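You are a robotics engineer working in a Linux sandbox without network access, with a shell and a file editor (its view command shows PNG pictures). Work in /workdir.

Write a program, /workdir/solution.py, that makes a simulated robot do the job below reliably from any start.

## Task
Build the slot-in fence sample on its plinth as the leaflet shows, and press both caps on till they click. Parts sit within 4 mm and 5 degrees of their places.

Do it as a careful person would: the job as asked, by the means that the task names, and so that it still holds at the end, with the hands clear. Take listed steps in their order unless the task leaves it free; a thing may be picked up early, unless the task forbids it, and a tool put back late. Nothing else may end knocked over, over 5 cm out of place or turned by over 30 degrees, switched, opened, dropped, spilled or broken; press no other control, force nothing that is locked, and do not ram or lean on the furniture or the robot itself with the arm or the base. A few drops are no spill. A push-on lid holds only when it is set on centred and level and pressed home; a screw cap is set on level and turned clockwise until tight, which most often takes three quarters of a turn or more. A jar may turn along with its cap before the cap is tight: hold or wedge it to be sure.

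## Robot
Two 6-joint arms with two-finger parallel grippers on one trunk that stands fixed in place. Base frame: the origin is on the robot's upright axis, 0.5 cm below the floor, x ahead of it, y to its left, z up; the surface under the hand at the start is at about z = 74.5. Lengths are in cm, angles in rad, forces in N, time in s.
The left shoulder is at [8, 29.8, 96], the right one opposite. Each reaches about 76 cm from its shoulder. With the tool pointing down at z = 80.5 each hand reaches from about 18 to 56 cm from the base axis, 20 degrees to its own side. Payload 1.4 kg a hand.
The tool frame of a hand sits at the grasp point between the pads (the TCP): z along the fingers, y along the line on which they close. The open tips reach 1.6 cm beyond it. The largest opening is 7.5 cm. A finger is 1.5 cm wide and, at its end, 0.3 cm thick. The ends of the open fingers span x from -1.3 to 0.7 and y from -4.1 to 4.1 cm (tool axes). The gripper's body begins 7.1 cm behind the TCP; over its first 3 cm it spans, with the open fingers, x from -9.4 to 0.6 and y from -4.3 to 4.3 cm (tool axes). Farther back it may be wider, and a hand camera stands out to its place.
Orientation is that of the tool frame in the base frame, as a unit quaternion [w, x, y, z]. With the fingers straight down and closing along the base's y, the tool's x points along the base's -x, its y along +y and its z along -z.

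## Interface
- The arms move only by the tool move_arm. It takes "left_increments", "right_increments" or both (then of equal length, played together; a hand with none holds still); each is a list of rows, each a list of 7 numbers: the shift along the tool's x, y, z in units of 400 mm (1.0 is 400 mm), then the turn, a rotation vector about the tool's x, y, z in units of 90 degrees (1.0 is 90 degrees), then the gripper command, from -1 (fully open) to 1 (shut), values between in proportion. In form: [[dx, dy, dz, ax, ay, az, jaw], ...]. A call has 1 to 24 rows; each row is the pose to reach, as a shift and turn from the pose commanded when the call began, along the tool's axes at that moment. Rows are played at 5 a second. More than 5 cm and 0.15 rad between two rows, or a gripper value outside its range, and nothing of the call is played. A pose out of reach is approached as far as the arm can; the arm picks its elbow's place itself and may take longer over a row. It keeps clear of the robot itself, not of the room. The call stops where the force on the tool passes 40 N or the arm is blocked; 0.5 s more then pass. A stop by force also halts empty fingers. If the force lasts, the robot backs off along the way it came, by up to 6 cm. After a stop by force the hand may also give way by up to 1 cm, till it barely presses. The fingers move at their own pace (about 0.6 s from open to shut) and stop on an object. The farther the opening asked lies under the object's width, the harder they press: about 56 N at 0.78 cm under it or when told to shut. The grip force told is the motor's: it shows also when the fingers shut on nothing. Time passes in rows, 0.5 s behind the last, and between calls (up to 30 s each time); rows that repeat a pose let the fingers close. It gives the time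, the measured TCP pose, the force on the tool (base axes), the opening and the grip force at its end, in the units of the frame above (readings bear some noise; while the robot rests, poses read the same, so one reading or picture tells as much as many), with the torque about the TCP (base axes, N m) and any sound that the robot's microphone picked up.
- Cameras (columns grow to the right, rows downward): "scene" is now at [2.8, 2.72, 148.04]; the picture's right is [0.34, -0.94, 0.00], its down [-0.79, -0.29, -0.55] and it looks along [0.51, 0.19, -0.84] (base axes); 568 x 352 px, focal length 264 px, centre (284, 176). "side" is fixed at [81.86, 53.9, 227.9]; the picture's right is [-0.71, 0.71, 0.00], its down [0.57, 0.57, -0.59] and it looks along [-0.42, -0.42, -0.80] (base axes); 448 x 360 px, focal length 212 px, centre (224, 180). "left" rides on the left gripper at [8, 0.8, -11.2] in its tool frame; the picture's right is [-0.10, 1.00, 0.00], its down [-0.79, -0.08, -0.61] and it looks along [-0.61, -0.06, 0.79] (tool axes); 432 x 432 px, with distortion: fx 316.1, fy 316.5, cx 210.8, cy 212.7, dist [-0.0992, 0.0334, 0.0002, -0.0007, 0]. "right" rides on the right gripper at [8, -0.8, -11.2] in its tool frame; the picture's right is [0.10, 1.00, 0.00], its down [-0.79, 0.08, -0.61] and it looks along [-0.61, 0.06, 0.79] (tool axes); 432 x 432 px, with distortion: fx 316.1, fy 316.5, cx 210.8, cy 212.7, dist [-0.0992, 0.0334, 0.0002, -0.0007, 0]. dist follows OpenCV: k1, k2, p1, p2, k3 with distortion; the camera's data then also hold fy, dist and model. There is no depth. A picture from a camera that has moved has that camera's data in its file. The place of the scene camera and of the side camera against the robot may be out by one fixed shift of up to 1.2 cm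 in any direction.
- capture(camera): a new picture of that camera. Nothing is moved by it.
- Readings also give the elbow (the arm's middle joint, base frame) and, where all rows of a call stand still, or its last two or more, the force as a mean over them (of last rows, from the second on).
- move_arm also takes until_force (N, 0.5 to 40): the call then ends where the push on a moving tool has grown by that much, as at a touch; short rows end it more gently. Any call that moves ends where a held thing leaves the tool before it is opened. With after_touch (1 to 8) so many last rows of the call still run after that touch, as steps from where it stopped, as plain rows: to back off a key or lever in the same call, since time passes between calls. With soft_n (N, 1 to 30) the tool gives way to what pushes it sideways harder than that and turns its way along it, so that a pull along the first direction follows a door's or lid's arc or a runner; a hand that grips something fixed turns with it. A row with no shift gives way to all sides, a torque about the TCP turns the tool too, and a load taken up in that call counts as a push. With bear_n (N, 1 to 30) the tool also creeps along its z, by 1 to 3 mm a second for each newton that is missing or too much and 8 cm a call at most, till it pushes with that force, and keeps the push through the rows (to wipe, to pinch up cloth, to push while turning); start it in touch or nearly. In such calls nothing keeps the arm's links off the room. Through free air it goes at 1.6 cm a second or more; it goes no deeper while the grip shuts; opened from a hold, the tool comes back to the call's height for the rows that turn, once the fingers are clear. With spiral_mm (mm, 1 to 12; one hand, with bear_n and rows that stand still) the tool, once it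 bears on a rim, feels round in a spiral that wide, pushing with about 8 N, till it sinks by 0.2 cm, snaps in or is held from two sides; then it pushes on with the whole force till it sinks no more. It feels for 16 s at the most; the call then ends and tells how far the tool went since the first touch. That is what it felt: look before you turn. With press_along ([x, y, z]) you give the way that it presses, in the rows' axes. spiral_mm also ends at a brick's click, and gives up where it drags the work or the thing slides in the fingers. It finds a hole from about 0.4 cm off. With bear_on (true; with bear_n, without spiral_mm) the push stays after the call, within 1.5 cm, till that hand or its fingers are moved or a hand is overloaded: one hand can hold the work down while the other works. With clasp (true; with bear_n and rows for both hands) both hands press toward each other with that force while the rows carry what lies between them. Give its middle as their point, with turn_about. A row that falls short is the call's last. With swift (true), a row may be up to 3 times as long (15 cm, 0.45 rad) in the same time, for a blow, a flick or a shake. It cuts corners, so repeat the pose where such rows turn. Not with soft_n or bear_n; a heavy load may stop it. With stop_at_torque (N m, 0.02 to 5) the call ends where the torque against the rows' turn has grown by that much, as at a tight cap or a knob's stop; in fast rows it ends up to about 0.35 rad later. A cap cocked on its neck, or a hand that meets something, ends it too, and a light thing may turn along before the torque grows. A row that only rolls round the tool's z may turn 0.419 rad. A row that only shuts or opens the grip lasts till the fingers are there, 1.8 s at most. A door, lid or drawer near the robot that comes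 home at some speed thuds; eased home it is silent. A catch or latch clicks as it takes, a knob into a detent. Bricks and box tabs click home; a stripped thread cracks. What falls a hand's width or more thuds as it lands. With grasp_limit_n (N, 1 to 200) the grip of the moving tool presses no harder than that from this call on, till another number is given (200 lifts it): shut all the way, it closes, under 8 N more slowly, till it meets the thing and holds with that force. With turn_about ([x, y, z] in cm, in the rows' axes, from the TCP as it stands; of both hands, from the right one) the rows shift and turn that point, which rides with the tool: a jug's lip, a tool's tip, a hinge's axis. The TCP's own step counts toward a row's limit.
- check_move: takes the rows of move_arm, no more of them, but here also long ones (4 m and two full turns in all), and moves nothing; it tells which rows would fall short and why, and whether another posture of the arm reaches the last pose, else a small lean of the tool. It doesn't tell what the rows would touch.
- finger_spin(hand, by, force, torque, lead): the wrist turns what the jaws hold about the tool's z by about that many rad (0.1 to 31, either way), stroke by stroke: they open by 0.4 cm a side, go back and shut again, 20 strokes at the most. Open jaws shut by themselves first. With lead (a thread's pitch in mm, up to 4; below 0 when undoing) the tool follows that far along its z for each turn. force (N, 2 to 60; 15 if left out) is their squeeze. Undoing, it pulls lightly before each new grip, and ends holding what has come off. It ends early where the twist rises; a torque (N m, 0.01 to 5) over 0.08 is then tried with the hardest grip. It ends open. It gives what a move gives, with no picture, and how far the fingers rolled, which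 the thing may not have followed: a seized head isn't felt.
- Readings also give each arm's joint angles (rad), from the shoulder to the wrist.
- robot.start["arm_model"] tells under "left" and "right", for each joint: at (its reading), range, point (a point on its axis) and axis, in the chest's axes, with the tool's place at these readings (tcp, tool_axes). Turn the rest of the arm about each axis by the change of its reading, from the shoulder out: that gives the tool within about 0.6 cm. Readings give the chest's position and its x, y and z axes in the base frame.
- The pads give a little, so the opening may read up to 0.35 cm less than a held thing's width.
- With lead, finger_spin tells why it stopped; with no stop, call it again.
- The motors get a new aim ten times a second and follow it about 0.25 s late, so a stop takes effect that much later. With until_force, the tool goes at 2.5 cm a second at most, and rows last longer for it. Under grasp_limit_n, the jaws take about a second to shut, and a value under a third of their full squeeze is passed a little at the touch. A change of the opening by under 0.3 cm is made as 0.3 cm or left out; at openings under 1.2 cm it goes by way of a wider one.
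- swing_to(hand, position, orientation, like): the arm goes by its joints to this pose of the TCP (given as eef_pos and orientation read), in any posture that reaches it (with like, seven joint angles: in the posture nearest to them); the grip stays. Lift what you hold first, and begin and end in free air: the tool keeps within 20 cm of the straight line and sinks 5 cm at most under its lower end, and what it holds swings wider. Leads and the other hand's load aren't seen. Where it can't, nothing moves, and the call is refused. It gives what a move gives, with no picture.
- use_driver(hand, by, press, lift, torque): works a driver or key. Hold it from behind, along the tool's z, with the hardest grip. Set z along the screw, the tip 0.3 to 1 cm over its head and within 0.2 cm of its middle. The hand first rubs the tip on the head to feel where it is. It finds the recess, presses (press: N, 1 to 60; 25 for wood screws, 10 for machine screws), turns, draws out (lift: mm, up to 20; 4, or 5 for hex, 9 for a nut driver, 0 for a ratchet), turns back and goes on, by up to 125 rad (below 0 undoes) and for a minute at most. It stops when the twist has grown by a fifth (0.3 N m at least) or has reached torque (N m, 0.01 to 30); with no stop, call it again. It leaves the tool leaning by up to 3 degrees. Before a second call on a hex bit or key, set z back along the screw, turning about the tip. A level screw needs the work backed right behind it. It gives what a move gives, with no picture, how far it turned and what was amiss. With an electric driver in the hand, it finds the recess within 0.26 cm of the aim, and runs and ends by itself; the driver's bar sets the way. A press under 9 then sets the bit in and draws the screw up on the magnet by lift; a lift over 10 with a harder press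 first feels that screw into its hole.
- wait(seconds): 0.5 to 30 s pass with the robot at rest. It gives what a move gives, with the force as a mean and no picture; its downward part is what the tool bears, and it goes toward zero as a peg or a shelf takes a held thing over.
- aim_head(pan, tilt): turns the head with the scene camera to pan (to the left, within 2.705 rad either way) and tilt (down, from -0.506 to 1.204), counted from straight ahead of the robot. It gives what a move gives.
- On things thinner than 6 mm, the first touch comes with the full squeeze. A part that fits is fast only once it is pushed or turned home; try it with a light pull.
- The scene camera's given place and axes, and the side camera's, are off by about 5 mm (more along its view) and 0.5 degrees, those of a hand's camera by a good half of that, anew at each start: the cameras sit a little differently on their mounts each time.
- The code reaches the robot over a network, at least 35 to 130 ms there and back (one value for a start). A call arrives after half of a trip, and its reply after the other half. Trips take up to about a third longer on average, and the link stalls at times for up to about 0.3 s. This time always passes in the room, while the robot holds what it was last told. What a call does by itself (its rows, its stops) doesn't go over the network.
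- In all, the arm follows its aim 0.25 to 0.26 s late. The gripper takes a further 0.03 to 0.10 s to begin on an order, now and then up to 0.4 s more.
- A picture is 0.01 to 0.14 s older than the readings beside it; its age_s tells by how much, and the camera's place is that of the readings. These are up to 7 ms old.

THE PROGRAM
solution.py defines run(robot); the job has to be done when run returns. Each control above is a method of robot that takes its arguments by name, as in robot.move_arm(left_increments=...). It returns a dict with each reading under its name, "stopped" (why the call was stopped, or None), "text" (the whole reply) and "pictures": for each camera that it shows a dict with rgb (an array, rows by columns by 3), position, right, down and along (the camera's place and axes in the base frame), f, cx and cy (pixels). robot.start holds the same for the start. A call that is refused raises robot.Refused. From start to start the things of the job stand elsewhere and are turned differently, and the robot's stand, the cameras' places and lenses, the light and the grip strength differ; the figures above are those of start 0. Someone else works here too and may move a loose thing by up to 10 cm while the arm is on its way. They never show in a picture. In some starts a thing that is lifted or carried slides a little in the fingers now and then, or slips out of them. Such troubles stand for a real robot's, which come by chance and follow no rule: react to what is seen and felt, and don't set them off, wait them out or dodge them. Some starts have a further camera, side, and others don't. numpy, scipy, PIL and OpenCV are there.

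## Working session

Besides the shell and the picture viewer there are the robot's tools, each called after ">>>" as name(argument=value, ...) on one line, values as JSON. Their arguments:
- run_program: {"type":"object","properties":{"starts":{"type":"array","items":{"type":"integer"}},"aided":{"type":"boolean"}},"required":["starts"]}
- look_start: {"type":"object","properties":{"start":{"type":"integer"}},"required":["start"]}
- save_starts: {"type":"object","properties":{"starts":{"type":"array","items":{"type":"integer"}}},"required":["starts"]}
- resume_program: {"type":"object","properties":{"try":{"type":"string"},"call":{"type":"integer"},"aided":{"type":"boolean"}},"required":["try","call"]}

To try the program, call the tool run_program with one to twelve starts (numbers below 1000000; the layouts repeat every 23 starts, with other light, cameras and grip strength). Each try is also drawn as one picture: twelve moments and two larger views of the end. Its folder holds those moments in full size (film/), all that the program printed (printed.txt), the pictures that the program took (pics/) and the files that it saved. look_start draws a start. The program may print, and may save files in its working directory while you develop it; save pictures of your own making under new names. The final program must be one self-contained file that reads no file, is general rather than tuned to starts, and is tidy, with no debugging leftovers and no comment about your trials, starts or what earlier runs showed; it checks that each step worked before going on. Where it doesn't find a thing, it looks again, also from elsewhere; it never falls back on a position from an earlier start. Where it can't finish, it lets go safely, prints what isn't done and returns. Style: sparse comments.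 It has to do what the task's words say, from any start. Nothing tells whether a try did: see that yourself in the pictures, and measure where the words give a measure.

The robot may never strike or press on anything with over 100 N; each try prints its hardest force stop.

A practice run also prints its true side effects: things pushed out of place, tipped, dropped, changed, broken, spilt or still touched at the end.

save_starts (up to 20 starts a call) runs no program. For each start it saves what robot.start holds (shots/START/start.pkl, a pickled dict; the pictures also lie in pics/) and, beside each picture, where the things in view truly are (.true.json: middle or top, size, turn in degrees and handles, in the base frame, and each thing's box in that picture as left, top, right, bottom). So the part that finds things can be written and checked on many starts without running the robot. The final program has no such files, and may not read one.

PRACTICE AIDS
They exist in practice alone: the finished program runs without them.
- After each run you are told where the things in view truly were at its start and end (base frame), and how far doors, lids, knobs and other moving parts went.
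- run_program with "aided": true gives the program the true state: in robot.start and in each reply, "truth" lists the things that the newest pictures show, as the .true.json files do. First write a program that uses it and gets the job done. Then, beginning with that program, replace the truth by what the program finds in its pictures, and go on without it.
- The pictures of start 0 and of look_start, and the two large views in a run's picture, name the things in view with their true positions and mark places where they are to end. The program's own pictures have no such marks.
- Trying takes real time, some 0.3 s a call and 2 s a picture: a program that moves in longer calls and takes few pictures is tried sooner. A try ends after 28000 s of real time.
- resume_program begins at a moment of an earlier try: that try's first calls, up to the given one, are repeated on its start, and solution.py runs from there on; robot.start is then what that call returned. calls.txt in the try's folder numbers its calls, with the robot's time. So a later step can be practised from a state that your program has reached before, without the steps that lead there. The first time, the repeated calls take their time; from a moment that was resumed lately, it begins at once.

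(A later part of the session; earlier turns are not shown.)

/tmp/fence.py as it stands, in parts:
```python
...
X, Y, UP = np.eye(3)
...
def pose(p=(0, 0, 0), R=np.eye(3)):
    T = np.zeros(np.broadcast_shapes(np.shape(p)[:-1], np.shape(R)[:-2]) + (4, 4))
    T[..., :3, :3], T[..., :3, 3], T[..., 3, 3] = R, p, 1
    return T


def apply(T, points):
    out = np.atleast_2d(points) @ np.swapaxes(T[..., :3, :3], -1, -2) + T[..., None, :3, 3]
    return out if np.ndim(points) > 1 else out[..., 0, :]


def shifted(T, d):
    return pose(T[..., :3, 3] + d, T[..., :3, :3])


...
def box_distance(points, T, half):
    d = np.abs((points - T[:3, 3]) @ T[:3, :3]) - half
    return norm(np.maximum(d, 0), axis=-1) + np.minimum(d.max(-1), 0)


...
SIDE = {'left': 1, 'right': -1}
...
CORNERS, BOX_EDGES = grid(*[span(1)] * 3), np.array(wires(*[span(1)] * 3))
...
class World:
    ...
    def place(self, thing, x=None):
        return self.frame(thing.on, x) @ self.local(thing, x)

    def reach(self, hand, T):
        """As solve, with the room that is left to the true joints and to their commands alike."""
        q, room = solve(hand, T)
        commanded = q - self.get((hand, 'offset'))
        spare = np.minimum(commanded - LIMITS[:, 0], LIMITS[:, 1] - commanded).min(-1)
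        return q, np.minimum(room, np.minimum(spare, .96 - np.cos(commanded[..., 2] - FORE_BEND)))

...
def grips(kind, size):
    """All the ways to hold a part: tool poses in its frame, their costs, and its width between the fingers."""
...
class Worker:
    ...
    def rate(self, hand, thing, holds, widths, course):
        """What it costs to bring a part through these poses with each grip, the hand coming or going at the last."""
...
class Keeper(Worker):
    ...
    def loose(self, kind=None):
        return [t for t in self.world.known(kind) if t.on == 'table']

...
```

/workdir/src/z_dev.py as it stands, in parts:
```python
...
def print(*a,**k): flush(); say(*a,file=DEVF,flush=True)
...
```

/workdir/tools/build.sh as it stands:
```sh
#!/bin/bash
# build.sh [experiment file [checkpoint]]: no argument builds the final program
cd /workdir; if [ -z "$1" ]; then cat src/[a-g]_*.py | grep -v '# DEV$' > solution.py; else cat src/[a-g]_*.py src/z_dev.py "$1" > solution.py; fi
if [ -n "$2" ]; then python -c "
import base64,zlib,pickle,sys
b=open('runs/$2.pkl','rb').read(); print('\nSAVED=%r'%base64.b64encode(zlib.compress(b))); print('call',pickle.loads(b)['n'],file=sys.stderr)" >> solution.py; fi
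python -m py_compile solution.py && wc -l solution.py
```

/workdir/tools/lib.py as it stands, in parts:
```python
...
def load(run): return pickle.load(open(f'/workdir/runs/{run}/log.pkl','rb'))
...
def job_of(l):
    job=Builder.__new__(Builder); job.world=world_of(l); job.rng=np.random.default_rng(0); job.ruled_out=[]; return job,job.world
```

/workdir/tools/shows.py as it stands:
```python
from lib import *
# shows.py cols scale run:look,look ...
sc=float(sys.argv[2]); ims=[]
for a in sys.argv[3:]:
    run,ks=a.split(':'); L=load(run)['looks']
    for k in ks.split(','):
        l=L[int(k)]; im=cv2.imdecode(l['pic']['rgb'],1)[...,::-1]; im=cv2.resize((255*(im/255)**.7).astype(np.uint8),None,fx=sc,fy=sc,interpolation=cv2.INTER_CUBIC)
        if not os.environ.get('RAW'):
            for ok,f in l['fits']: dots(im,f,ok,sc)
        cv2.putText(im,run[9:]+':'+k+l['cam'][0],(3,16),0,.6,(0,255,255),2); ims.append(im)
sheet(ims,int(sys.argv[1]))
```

>>> run_program(starts=[1,2,3,4,5,7,8,9], aided=true)

```text
start 1: the program ran to its end; ended at 340 s after 160 calls; force stops 0; side effects: none; picture: runs/033_start1/film.png
truly, at the start (base frame, cm): fence plinth middle [55.8, 17.4, 76.3], turned -68.0 degrees; grooved post middle [68.7, 45.1, 84.7], turned -69.0 degrees; grooved post middle [63.3, -4.2, 84.7], turned -60.0 degrees; fence rail middle [41.0, 45.5, 74.5], turned -81.0 degrees; larch slat middle [38.3, -5.9, 75.1], turned -109.0 degrees; larch slat middle [34.3, 43.2, 75.1], turned -84.0 degrees; larch slat middle [56.8, -15.1, 75.1], turned -78.0 degrees; teal slat middle [47.1, 50.4, 75.1], turned -93.0 degrees; larch slat middle [56.4, 46.6, 75.1], turned -91.0 degrees; fence rail middle [51.6, -16.2, 74.5], turned -87.0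 degrees; pyramid cap middle [37.5, 16.3, 74.7], turned -83.0 degrees; pyramid cap middle [40.8, 8.0, 74.7], turned -98.0 degrees
truly, at the end (base frame, cm): fence plinth middle [55.8, 17.4, 76.3], turned -68.0 degrees; grooved post middle [51.7, 27.3, 87.3], turned -68.0 degrees; grooved post middle [59.8, 7.5, 87.3], turned -68.0 degrees; fence rail middle [41.0, 45.5, 74.5], turned -81.0 degrees; larch slat middle [38.3, -5.9, 75.1], turned -109.0 degrees; larch slat middle [34.3, 43.2, 75.1], turned -84.0 degrees; larch slat middle [56.8, -15.1, 75.1], turned -78.0 degrees; teal slat middle [47.1, 50.4, 75.1], turned -93.0 degrees; larch slat middle [56.4, 46.6, 75.1], turned -91.0 degrees; fence rail middle [51.6, -16.2, 74.5], turned -87.0 degrees; pyramid cap middle [37.5, 16.3, 74.7], turned -83.0 degrees; pyramid cap middle [40.8, 8.0, 74.7], turned -98.0 degrees
drop post [-14.  15.  19.]
T0: -
drop post [12.  1. 22.]
T1: -
done 2 calls 160 looks 38 real 379

start 2: the program ran to its end; ended at 354 s after 146 calls; force stops 0; side effects: none; picture: runs/033_start2/film.png
truly, at the start (base frame, cm): fence plinth middle [54.1, 25.4, 76.3], turned -78.0 degrees; grooved post middle [56.6, 54.6, 84.8], turned -96.0 degrees; grooved post middle [74.5, 4.8, 84.8], turned -57.0 degrees; fence rail middle [28.1, 37.1, 74.5], turned -70.0 degrees; larch slat middle [49.2, -1.4, 75.1], turned -72.0 degrees; larch slat middle [35.0, 53.6, 75.1], turned -74.0 degrees; larch slat middle [58.4, -7.8, 75.1], turned -71.0 degrees; teal slat middle [44.3, 55.6, 75.1], turned -76.0 degrees; larch slat middle [48.3, 57.7, 75.1], turned -71.0 degrees; fence rail middle [38.1, -4.7, 74.5], turned -91.0 degrees; pyramid cap middle [41.6, 32.3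, 74.7], turned -92.0 degrees; pyramid cap middle [37.1, 21.4, 74.7], turned -75.0 degrees; fence sample leaflet middle [74.7, 32.2, 86.0], turned -81.0 degrees
truly, at the end (base frame, cm): fence plinth middle [54.1, 25.4, 76.3], turned -78.0 degrees; grooved post middle [51.7, 36.0, 87.4], turned -78.0 degrees; grooved post middle [73.3, 17.6, 82.5], turned -76.0 degrees; fence rail middle [28.1, 37.1, 74.5], turned -70.0 degrees; larch slat middle [49.2, -1.4, 75.1], turned -72.0 degrees; larch slat middle [35.0, 53.6, 75.1], turned -74.0 degrees; larch slat middle [58.4, -7.8, 75.1], turned -71.0 degrees; teal slat middle [44.3, 55.6, 75.1], turned -76.0 degrees; larch slat middle [48.3, 57.7, 75.1], turned -71.0 degrees; fence rail middle [38.1, -4.7, 74.5], turned -91.0 degrees; pyramid cap middle [41.6, 32.3, 74.7], turned -92.0 degrees; pyramid cap middle [37.1, 21.4, 74.7], turned -75.0 degrees
drop post [-22.   9.  17.]
T0: -
drop post [14.  6. 21.]
T1: -
T1: no way to take it
T1: no way to take it
T1: no way to take it
T1: no way to take it
GAVE UP no way to take it
done 1 calls 146 looks 39 real 382

start 3: the program ran to its end; ended at 419 s after 194 calls; force stops 0; side effects: none; picture: runs/033_start3/film.png
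truly, at the start (base frame, cm): fence plinth middle [56.4, 16.2, 76.5], turned -78.0 degrees; grooved post middle [62.2, 40.4, 85.5], turned -122.0 degrees; grooved post middle [62.3, -7.2, 85.5], turned -80.0 degrees; fence rail middle [45.0, 47.5, 74.5], turned -86.0 degrees; larch slat middle [40.6, -7.4, 75.2], turned -52.0 degrees; larch slat middle [27.4, 31.5, 75.2], turned -120.0 degrees; larch slat middle [57.5, -15.5, 75.2], turned -85.0 degrees; teal slat middle [50.3, 48.8, 75.2], turned -80.0 degrees; larch slat middle [55.9, 47.4, 75.2], turned -84.0 degrees; fence rail middle [50.8, -18.2, 74.5], turned -84.0 degrees; pyramid cap middle [42.5, 22.7, 74.7], turned -100.0 degrees; pyramid cap middle [43.7, 7.6, 74.7], turned -74.0 degrees
truly, at the end (base frame, cm): fence plinth middle [56.4, 16.2, 76.5], turned -78.0 degrees; grooved post middle [53.8, 27.6, 88.4], turned 102.0 degrees; grooved post middle [58.9, 4.9, 88.4], turned -78.0 degrees; fence rail middle [45.0, 47.5, 74.5], turned -86.0 degrees; larch slat middle [40.6, -7.4, 75.2], turned -52.0 degrees; larch slat middle [27.4, 31.5, 75.2], turned -120.0 degrees; larch slat middle [57.5, -15.5, 75.2], turned -85.0 degrees; teal slat middle [50.3, 48.8, 75.2], turned -80.0 degrees; larch slat middle [55.9, 47.4, 75.2], turned -84.0 degrees; fence rail middle [50.8, -18.2, 74.5], turned -84.0 degrees; pyramid cap middle [42.5, 22.7, 74.7], turned -100.0 degrees; pyramid cap middle [43.7, 7.6, 74.7], turned -74.0 degrees
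drop post [-11.   4.  21.]
T0: -
T0: no way to take it
T0: no way to take it
drop post [13.  1. 21.]
T1: -
done 2 calls 194 looks 44 real 456

start 4: the program ran to its end; ended at 337 s after 159 calls; force stops 0; side effects: none; picture: runs/033_start4/film.png
truly, at the start (base frame, cm): fence plinth middle [53.9, 22.6, 76.1], turned -76.0 degrees; grooved post middle [57.9, 46.8, 84.6], turned -98.0 degrees; grooved post middle [67.1, -6.0, 84.6], turned -68.0 degrees; fence rail middle [40.7, 53.8, 74.3], turned -76.0 degrees; larch slat middle [38.4, -1.7, 74.9], turned -113.0 degrees; larch slat middle [26.2, 43.5, 74.9], turned -115.0 degrees; larch slat middle [59.7, -11.3, 74.9], turned -82.0 degrees; teal slat middle [45.9, 54.5, 74.9], turned -85.0 degrees; larch slat middle [51.1, 53.2, 74.9], turned -79.0 degrees; fence rail middle [52.5, -8.1, 74.3], turned -74.0 degrees; pyramid cap middle [39.9, 33.1, 74.5], turned -102.0 degrees; pyramid cap middle [43.0, 15.1, 74.5], turned -43.0 degrees; fence sample leaflet middle [75.9, 27.2, 87.2], turned -79.0 degrees
truly, at the end (base frame, cm): fence plinth middle [53.7, 22.5, 76.1], turned -77.0 degrees; grooved post middle [51.2, 33.0, 87.2], turned -77.0 degrees; grooved post middle [56.2, 12.0, 87.2], turned -77.0 degrees; fence rail middle [40.7, 53.8, 74.3], turned -76.0 degrees; larch slat middle [38.4, -1.7, 74.9], turned -113.0 degrees; larch slat middle [26.2, 43.5, 74.9], turned -115.0 degrees; larch slat middle [59.7, -11.3, 74.9], turned -82.0 degrees; teal slat middle [45.9, 54.5, 74.9], turned -85.0 degrees; larch slat middle [51.0, 53.2, 74.9], turned -79.0 degrees; fence rail middle [52.5, -8.1, 74.3], turned -74.0 degrees; pyramid cap middle [39.9, 33.1, 74.5],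 turned -102.0 degrees; pyramid cap middle [43.0, 15.1, 74.5], turned -43.0 degrees
drop post [-18.   9.  17.]
T0: -
drop post [31.  6. 13.]
T1: -
done 2 calls 159 looks 38 real 377

start 5: the program ran to its end; ended at 324 s after 153 calls; force stops 0; side effects: none; picture: runs/033_start5/film.png
truly, at the start (base frame, cm): fence plinth middle [56.5, 16.0, 77.5], turned -93.0 degrees; grooved post middle [61.6, 46.2, 86.2], turned -97.0 degrees; grooved post middle [63.1, -7.2, 86.2], turned -51.0 degrees; fence rail middle [44.2, 48.2, 75.7], turned -96.0 degrees; larch slat middle [44.8, -5.8, 76.3], turned -83.0 degrees; larch slat middle [31.5, 33.6, 76.3], turned -74.0 degrees; larch slat middle [56.9, -17.5, 76.3], turned -83.0 degrees; teal slat middle [49.8, 51.7, 76.3], turned -82.0 degrees; larch slat middle [55.0, 50.6, 76.3], turned -81.0 degrees; fence rail middle [50.4, -16.6, 75.7], turned -80.0 degrees; pyramid cap middle [41.5, 26.0, 75.9], turned -64.0 degrees; pyramid cap middle [40.1, 17.0, 75.9], turned -105.0 degrees
truly, at the end (base frame, cm): fence plinth middle [56.5, 16.0, 77.5], turned -93.0 degrees; grooved post middle [57.1, 27.1, 88.9], turned -94.0 degrees; grooved post middle [55.9, 5.0, 88.9], turned -93.0 degrees; fence rail middle [44.2, 48.2, 75.7], turned -96.0 degrees; larch slat middle [44.8, -5.8, 76.3], turned -83.0 degrees; larch slat middle [31.5, 33.6, 76.3], turned -74.0 degrees; larch slat middle [56.9, -17.5, 76.3], turned -83.0 degrees; teal slat middle [49.8, 51.7, 76.3], turned -82.0 degrees; larch slat middle [55.0, 50.6, 76.3], turned -81.0 degrees; fence rail middle [50.4, -16.6, 75.7], turned -80.0 degrees; pyramid cap middle [41.5, 26.0, 75.9], turned -64.0 degrees; pyramid cap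 middle [40.1, 17.0, 75.9], turned -105.0 degrees
drop post [-25.   4.  17.]
T0: -
drop post [12.  1. 23.]
T1: -
done 2 calls 153 looks 37 real 374

start 7: the program ran to its end; ended at 477 s after 245 calls; force stops 0; side effects: none; picture: runs/033_start7/film.png
truly, at the start (base frame, cm): fence plinth middle [56.9, 14.3, 75.9], turned -74.0 degrees; grooved post middle [61.8, 42.2, 84.1], turned -93.0 degrees; grooved post middle [66.9, -15.3, 84.1], turned -93.0 degrees; fence rail middle [43.6, 49.6, 74.2], turned -77.0 degrees; larch slat middle [35.4, -7.5, 74.7], turned -84.0 degrees; larch slat middle [33.6, 32.8, 74.7], turned -111.0 degrees; larch slat middle [43.1, -5.4, 74.7], turned -102.0 degrees; teal slat middle [51.6, 47.4, 74.7], turned -80.0 degrees; larch slat middle [56.4, 45.6, 74.7], turned -81.0 degrees; fence rail middle [53.3, -19.0, 74.2], turned -81.0 degrees; pyramid cap middle [38.2, 14.2, 74.4], turned -104.0 degrees; pyramid cap middle [44.5, 8.1, 74.4], turned -79.0 degrees
truly, at the end (base frame, cm): fence plinth middle [56.9, 14.3, 75.9], turned -74.0 degrees; grooved post middle [59.8, 4.2, 86.6], turned -75.0 degrees; grooved post middle [54.2, 24.3, 86.6], turned -74.0 degrees; fence rail middle [43.6, 49.6, 74.2], turned -77.0 degrees; larch slat middle [35.4, -7.5, 74.7], turned -84.0 degrees; larch slat middle [33.6, 32.8, 74.7], turned -111.0 degrees; larch slat middle [43.1, -5.4, 74.7], turned -102.0 degrees; teal slat middle [51.6, 47.4, 74.7], turned -80.0 degrees; larch slat middle [56.4, 45.6, 74.7], turned -81.0 degrees; fence rail middle [53.3, -19.0, 74.2], turned -81.0 degrees; pyramid cap middle [38.2, 14.2, 74.4], turned -104.0 degrees; pyramid cap middle [44.5, 8.1, 74.4], turned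 -79.0 degrees
drop post [-25.  12.  15.]
T0: -
T0: post did not go in
drop post [22. -6. 18.]
T1: -
done 2 calls 245 looks 46 real 515

start 8: the program ran to its end; ended at 332 s after 166 calls; force stops 0; side effects: none; picture: runs/033_start8/film.png
truly, at the start (base frame, cm): fence plinth middle [60.7, 3.3, 76.6], turned -96.0 degrees; grooved post middle [70.2, 34.5, 84.9], turned -117.0 degrees; grooved post middle [67.9, -24.2, 84.9], turned -87.0 degrees; fence rail middle [50.6, 29.8, 74.8], turned -97.0 degrees; larch slat middle [37.8, -15.7, 75.4], turned -96.0 degrees; larch slat middle [38.9, 28.0, 75.4], turned -70.0 degrees; larch slat middle [52.4, -28.1, 75.4], turned -86.0 degrees; teal slat middle [56.3, 39.4, 75.4], turned -85.0 degrees; larch slat middle [61.4, 34.4, 75.4], turned -91.0 degrees; fence rail middle [47.8, -22.7, 74.8], turned -94.0 degrees; pyramid cap middle [44.5, 12.8, 75.0], turned -115.0 degrees; pyramid cap middle [43.0, 3.4, 75.0], turned -87.0 degrees
truly, at the end (base frame, cm): fence plinth middle [60.7, 3.3, 76.6], turned -96.0 degrees; grooved post middle [61.7, 13.9, 87.5], turned -96.0 degrees; grooved post middle [59.7, -7.3, 87.5], turned -96.0 degrees; fence rail middle [50.6, 29.8, 74.8], turned -97.0 degrees; larch slat middle [37.8, -15.7, 75.4], turned -96.0 degrees; larch slat middle [38.9, 28.0, 75.4], turned -70.0 degrees; larch slat middle [52.4, -28.1, 75.4], turned -86.0 degrees; teal slat middle [56.3, 39.4, 75.4], turned -85.0 degrees; larch slat middle [61.4, 34.4, 75.4], turned -91.0 degrees; fence rail middle [47.8, -22.7, 74.8], turned -94.0 degrees; pyramid cap middle [44.5, 12.8, 75.0], turned -115.0 degrees; pyramid cap middle [43.0, 3.4, 75.0], turned -87.0 degrees
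drop post [-16.   5.  20.]
T0: -
drop post [18.  6. 19.]
T1: -
done 2 calls 166 looks 38 real 385

start 9: the program ran to its end; ended at 396 s after 211 calls; force stops 0; side effects: none; picture: runs/033_start9/film.png
truly, at the start (base frame, cm): fence plinth middle [55.8, 8.1, 75.8], turned -93.0 degrees; grooved post middle [68.4, 31.7, 84.7], turned -111.0 degrees; grooved post middle [61.6, -21.2, 84.7], turned -121.0 degrees; fence rail middle [50.3, 38.0, 73.9], turned -96.0 degrees; larch slat middle [31.5, -19.1, 74.6], turned -94.0 degrees; larch slat middle [36.0, 34.4, 74.6], turned -91.0 degrees; larch slat middle [53.0, -25.1, 74.6], turned -92.0 degrees; teal slat middle [56.0, 40.8, 74.6], turned -98.0 degrees; larch slat middle [62.5, 38.6, 74.6], turned -96.0 degrees; fence rail middle [47.0, -26.4, 73.9], turned -102.0 degrees; pyramid cap middle [43.4, 19.7, 74.2], turned -99.0 degrees; pyramid cap middle [43.5, -2.2, 74.2], turned -90.0 degrees
truly, at the end (base frame, cm): fence plinth middle [55.7, 8.1, 75.8], turned -93.0 degrees; grooved post middle [56.4, 19.4, 87.5], turned -93.0 degrees; grooved post middle [55.1, -3.1, 87.5], turned -93.0 degrees; fence rail middle [50.3, 38.0, 73.9], turned -96.0 degrees; larch slat middle [31.5, -19.1, 74.6], turned -94.0 degrees; larch slat middle [36.0, 34.4, 74.6], turned -91.0 degrees; larch slat middle [53.0, -25.1, 74.6], turned -92.0 degrees; teal slat middle [56.0, 40.8, 74.6], turned -98.0 degrees; larch slat middle [62.5, 38.6, 74.6], turned -96.0 degrees; fence rail middle [47.0, -26.4, 73.9], turned -102.0 degrees; pyramid cap middle [43.4, 19.7, 74.2], turned -99.0 degrees; pyramid cap middle [43.5, -2.2, 74.2], turned -90.0 degrees
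drop post [-13.   5.  21.]
T0: -
drop post [13.  1. 23.]
T1: -
done 2 calls 211 looks 42 real 439
```

```bash
cd /workdir && grep -h -E "examined" runs/033_*/dev.txt | cut -c1-120; for s in 2 3; do echo == $s; grep -n -E "DROP|TROUBLE|fallen|inspect|seek|fetch|GONE|look [0-9]+ @ [0-9]+ s " runs/033_start$s/dev.txt | cut -c1-125 | tail -n +3 | head -32; done
```

```text
examined [63.85 36.8  83.01] [-0.04 -0.09  0.99] true [64.0, 36.1, 84.8] y-68.0 t6
examined [61.23  7.78 90.03] [-0.16 -0.17  0.97] true [61.0, 7.5, 89.9] y-67.0 t12
examined [57.95 49.25 85.59] [ 0.03 -0.    1.  ] true [56.7, 49.8, 84.8] y-95.0 t1
examined [61.    4.63 91.03] [0.14 0.14 0.98] true [60.3, 4.4, 91.2] y-76.0 t11
examined [56.91 42.65 84.58] [-0.02 -0.2   0.98] true [58.4, 42.1, 84.7] y-92.0 t12
examined [65.41 -5.7  84.41] [0.   0.01 1.  ] true [66.4, -6.2, 84.6] y-68.0 t1
examined [62.49 41.23 85.41] [-0.03  0.02  1.  ] true [61.6, 41.3, 86.2] y-98.0 t1
examined [57.    3.34 90.73] [-0.1  -0.13  0.99] true [57.1, 3.8, 90.7] y-93.0 t9
examined [61.37 41.94 84.22] [-0.    0.01  1.  ] true [61.5, 42.1, 84.1] y-92.0 t0
examined [53.56 24.22 87.13] [-0.    0.01  1.  ] true [54.2, 24.3, 86.8] y-74.0 t0
examined [57.4  -7.63 84.51] [ 0.12 -0.    0.99] true [58.1, -7.4, 84.2] y-107.0 t7
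examined [66.61 18.73 87.73] [-0.05 -0.06  1.  ] true [66.5, 19.0, 87.4] y-104.0 t4
examined [ 63.89 -14.83  87.5 ] [0.11 0.01 0.99] true [64.0, -14.5, 87.2] y-90.0 t6
examined [55.15 -2.51 89.79] [ 0.19 -0.05  0.98] true [54.6, -3.2, 90.3] y-91.0 t11
== 2
5:  seek post [74.67  4.45 85.02] 0.71 table [ 0. -0.  1.]
6:  seek post [55.91 53.41 85.02] 0.66 table [-0.  0.  1.]
7:  seek teal [44.22 54.37 75.41] 0.92 table [0. 0. 1.]
8:  seek larch [58.87 -8.34 75.44] 0.85 table [0. 0. 1.]
9:  seek larch [34.94 52.21 75.44] 0.85 table [0. 0. 1.]
10:  seek larch [49.59 -1.74 75.44] 0.77 table [0. 0. 1.]
11:  seek larch [48.15 56.53 75.44] 0.61 table [0. 0. 1.]
12:  seek cap [37.33 20.76 75.1 ] 0.81 table [ 0. -0.  1.]
13:  seek cap [41.69 31.45 75.1 ] 0.79 table [ 0. -0.  1.]
14:  seek rail [38.7  -5.58 74.85] 0.85 table [-0.  0.  1.]
15:  seek rail [28.27 35.91 74.85] 0.78 table [-0. -0.  1.]
30:  look 15 @ 41 s | plinth n132 s0.2 1.00 z0
32:  look 16 @ 42 s | plinth n132 s0.9 1.00 z0 + n56 s0.9 1.00 z0 + n59 s1.0 0.94 z0 | rail n27 s1.0 1.00 z0 | larch n35 s0.8
34:inspect post [57.37 53.97 84.71] [0. 0. 1.] true [56.6, 54.6, 84.8] y-96.0 t0 2.3738214972615244
35:fetch post [57.43 54.16 84.64] cost 0.16 left tip -0 None
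39:DROP post 55
40:TROUBLE -
45:  look 21 @ 67 s | plinth n132 s1.0 1.00 z1 + n56 s0.9 0.97 z0 | rail n27 s1.0 0.96 z0 | larch n35 s0.8 1.00 z0 + n6 s0.8 
58:  look 26 @ 93 s | plinth n125 s0.9 1.00 z0 + n56 s0.9 1.00 z0 | rail n27 s1.0 0.96 z0 | larch n35 s0.8 1.00 z0 + n6 s0.8 
60:inspect post [74.81  4.14 84.69] [0. 0. 1.] true [74.5, 4.8, 84.8] y-57.0 t0 1.801041069328785
61:fetch post [74.81  4.14 84.69] cost 4.59 right tip -0 None
67:DROP post 111
68:TROUBLE -
71:  look 30 @ 119 s | plinth n125 s1.2 0.98 z0 | rail n27 s1.0 1.00 z0 | larch n35 s0.8 1.00 z0 + n6 s0.8 1.00 z0 | larch n3
72:  seek post [78.93 18.06 75.47] 0.46 table [-0. -1. -0.]
74:  fallen post 2 0.45 0.12 [73.71 16.85 82.58] [0.75 0.03 0.66]
75:inspect post [73.81 16.78 82.58] [0.74 0.01 0.68] true [73.3, 17.6, 82.5] y-76.0 t48 1.1561009326577187
76:TROUBLE no way to take it
77:  look 32 @ 125 s | plinth n125 s1.1 0.98 z0 + n32 s1.0 1.00 z1 | rail n27 s1.0 0.96 z0 | larch n35 s0.8 1.00 z0 + n6 s0.8
79:  fallen post 2 0.23 0.38 [74.51 15.61 78.95] [ 0.55 -0.82 -0.14]
80:inspect post [73.87 16.87 82.38] [0.74 0.   0.68] true [73.3, 17.6, 82.5] y-76.0 t48 0.12398349493741989
81:TROUBLE no way to take it
== 3
5:  seek post [62.28 -6.66 86.18] 0.73 table [ 0. -0.  1.]
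6:  seek post [64.15 41.66 86.18] 0.54 table [0. 0. 1.]
7:  seek teal [51.93 50.23 75.78] 0.88 table [0. 0. 1.]
8:  seek larch [28.29 32.59 75.76] 0.79 table [-0.  0.  1.]
9:  seek larch [41.23 -6.83 75.76] 0.78 table [0. 0. 1.]
10:  seek larch [ 57.9  -14.89  75.76] 0.78 table [-0.  0.  1.]
11:  seek larch [57.75 48.81 75.76] 0.73 table [-0.  0.  1.]
12:  seek cap [43.49 23.66 75.35] 0.80 table [-0.  0.  1.]
13:  seek cap [44.68  8.37 75.35] 0.78 table [0. 0. 1.]
14:  seek rail [46.29 48.96 75.08] 0.88 table [0. 0. 1.]
15:  seek rail [ 51.27 -17.58  75.08] 0.80 table [-0.  0.  1.]
30:  look 15 @ 41 s | plinth n138 s0.2 0.98 z0
32:  look 16 @ 42 s | plinth n138 s0.9 0.98 z0 + n60 s1.0 0.97 z0 + n59 s0.9 0.97 z0 | rail n24 s0.8 1.00 z0 | larch n36 s1.2
34:inspect post [62.5  41.16 85.26] [-0. -0.  1.] true [62.2, 40.4, 85.5] y-122.0 t0 2.506949215233326
35:fetch post [62.57 41.11 85.26] cost 0.16 left tip -0 None
39:DROP post 61
40:TROUBLE -
43:  look 20 @ 68 s | plinth n138 s1.0 0.96 z0 + n60 s1.0 0.97 z0 | rail n24 s0.8 1.00 z0 | larch n36 s1.2 1.00 z0 + n9 s0.9 
44:  seek post [52.23 33.19 85.28] 0.29 None None
45:  seek post [75.17  6.7  75.44] 0.30 None None
46:  seek post [71.5  44.75 75.44] 0.29 table [ 1.  0. -0.]
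48:  fallen post 2 0.57 0.54 [68.91 42.96 75.36] [ 1.    0.08 -0.02]
49:inspect post [66.21 41.09 76.6 ] [-0.99  0.01 -0.11] true [66.1, 40.5, 77.1] y38.0 t97 -0.9535102435946465
50:TROUBLE no way to take it
51:  look 22 @ 73 s | plinth n135 s1.0 0.98 z0 + n60 s1.0 0.97 z0 + n48 s1.0 0.95 z2 | rail n24 s0.8 1.00 z0 | larch n36 s1.2
53:  fallen post 2 0.57 0.61 [66.2  41.44 78.97] [ 0.9   0.32 -0.29]
54:inspect post [66.4  40.7  75.41] [ 1. -0. -0.] true [66.1, 40.5, 77.1] y38.0 t97 -0.7311599677801133
55:TROUBLE no way to take it
56:  look 24 @ 78 s | plinth n135 s1.0 0.98 z1 + n60 s1.0 0.97 z0 + n39 s0.9 0.88 z3 | rail n24 s0.8 1.00 z0 | larch n36 s1.2
58:  fallen post 2 0.28 0.20 [63.9  38.97 77.21] [ 0.99  0.14 -0.08]
59:inspect post [66.42 41.13 76.91] [-0.99 -0.    0.12] true [66.1, 40.5, 77.1] y38.0 t97 -0.8421962174773217
60:fetch post [66.38 41.09 76.85] cost 2.05 left tip -0 None
```

```bash
cd /workdir/tools && export OMP_NUM_THREADS=1 && cat > nw.py <<'E'
from lib import *
# why no way: nw.py run look kind
run,k,kind=sys.argv[1],int(sys.argv[2]),sys.argv[3]
job,w=job_of(load(run)['looks'][k]); t=max(job.loose(kind),key=lambda t:t.failures); T=w.place(t); print(T.round(2))
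holds,costs,widths=grips(kind,w.size)
for hand in SIDE:
    tools=np.array([shifted(T,4*UP),T])[:,None]@holds; Q,room=w.reach(hand,np.r_[tools,tools[-1:]@pose(-5*UP)]); ok=room.min(0)>.03
    r=job.rate(hand,t,holds,widths,[shifted(T,4*UP),T]); print(hand,'reach',ok.sum(),'free',np.isfinite(r).sum())
    fx=w.fixtures; w.fixtures=fx[:2]; r2=job.rate(hand,t,holds,widths,[shifted(T,4*UP),T]); w.fixtures=fx; print('  without leaflet',np.isfinite(r2).sum())
    for a in np.argsort(r+costs)[:4]: print('   ',holds[a][:3,2:].T.round(2).ravel(),r[a].round(2))
print('leaflet dist',box_distance(apply(T,CORNERS*t.shape.half*w.size),*w.fixtures[2]).round(1))
E
python nw.py 033_start2 32 post; python nw.py 033_start3 22 post; RAW=1 python shows.py 4 1 033_start2:30,31 033_start3:20,21
```

```text
[[-0.66  0.23  0.72 73.81]
 [-0.15 -0.97  0.18 16.78]
 [ 0.74  0.01  0.68 82.58]
 [ 0.    0.    0.    1.  ]]
left reach 20 free 0
  without leaflet 0
    [ 0.   -0.64  0.77  0.   -0.26 -9.06] inf
    [ 0.   -0.64  0.77  0.   -0.26 -6.3 ] inf
    [ 0.   -0.64  0.77  0.   -0.26 -3.54] inf
    [ 0.   -0.64  0.77  0.   -0.26 -0.78] inf
right reach 0 free 0
  without leaflet 0
    [ 0.   -0.64  0.77  0.   -0.26 -9.06] inf
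    [ 0.   -0.64  0.77  0.   -0.26 -6.3 ] inf
    [ 0.   -0.64  0.77  0.   -0.26 -3.54] inf
    [ 0.   -0.64  0.77  0.   -0.26 -0.78] inf
leaflet dist [ 8.2  2.2  8.5  2.5 11.3  6.  11.6  6.2]
[[-0.08 -0.63  0.77 66.28]
 [-0.06  0.78  0.63 41.04]
 [-0.99  0.01 -0.1  76.66]
 [ 0.    0.    0.    1.  ]]
left reach 34 free 3
  without leaflet 3
    [ 0.77  0.    0.64  0.27  0.   -6.52] 0.3
    [ 0.87  0.    0.5   0.18  0.   -6.34] 0.76
    [ 0.77  0.    0.64  0.27  0.   -0.62] 2.65
    [ 0.77  0.    0.64  0.46  0.   -9.7 ] inf
right reach 0 free 0
  without leaflet 0
    [ 0.   -0.64  0.77  0.   -0.39 -9.63] inf
    [ 0.   -0.64  0.77  0.   -0.39 -6.68] inf
    [ 0.   -0.64  0.77  0.   -0.39 -3.73] inf
    [ 0.   -0.64  0.77  0.   -0.39 -0.78] inf
leaflet dist [17.2  6.9 19.6 10.4 16.4  6.6 19.   9.8]
```

View /workdir/v/a.png

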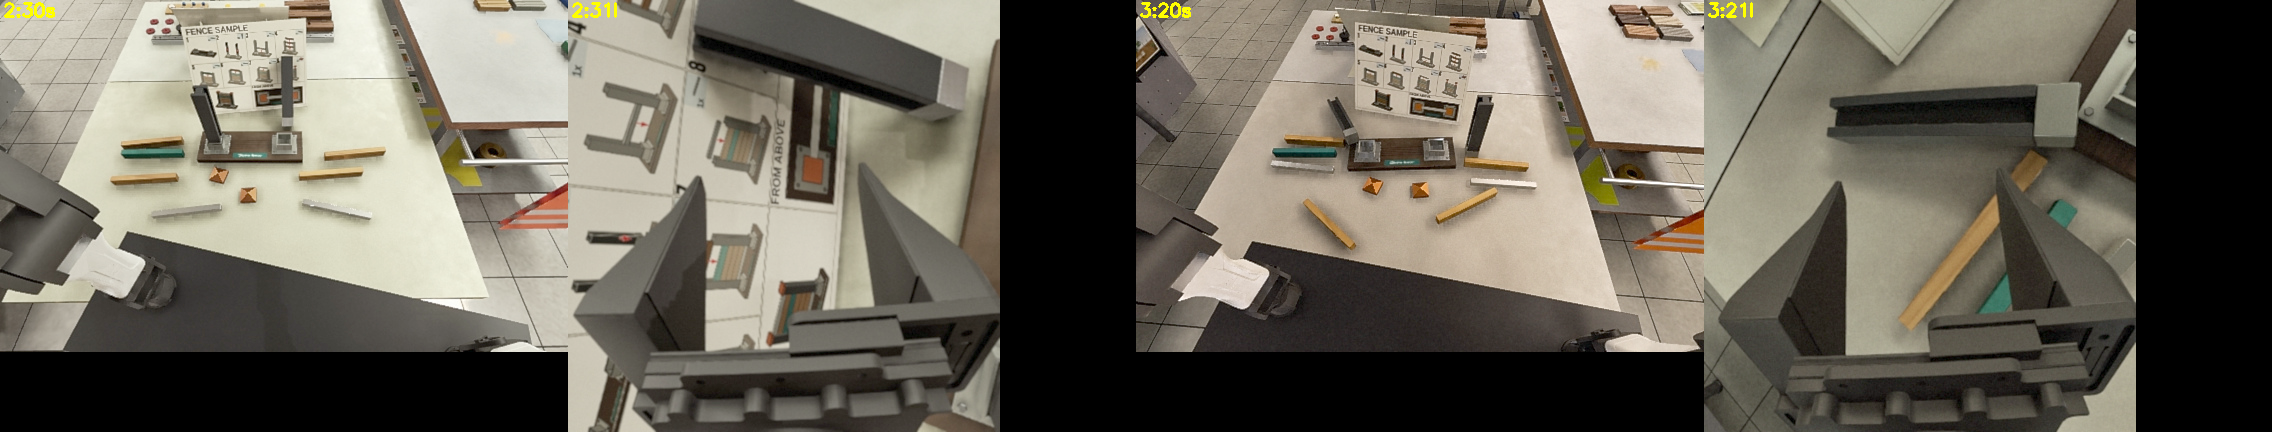

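```bash
cd /workdir && sed -i '1s/.*/DROP=dict(post=0.,cap=1.,rail=.6,larch=.6,teal=.6); STEPS=11/; s/^TRIES=5/TRIES=7/' src/x11.py && tools/build.sh src/x11.py
```

```text
1991 solution.py
```

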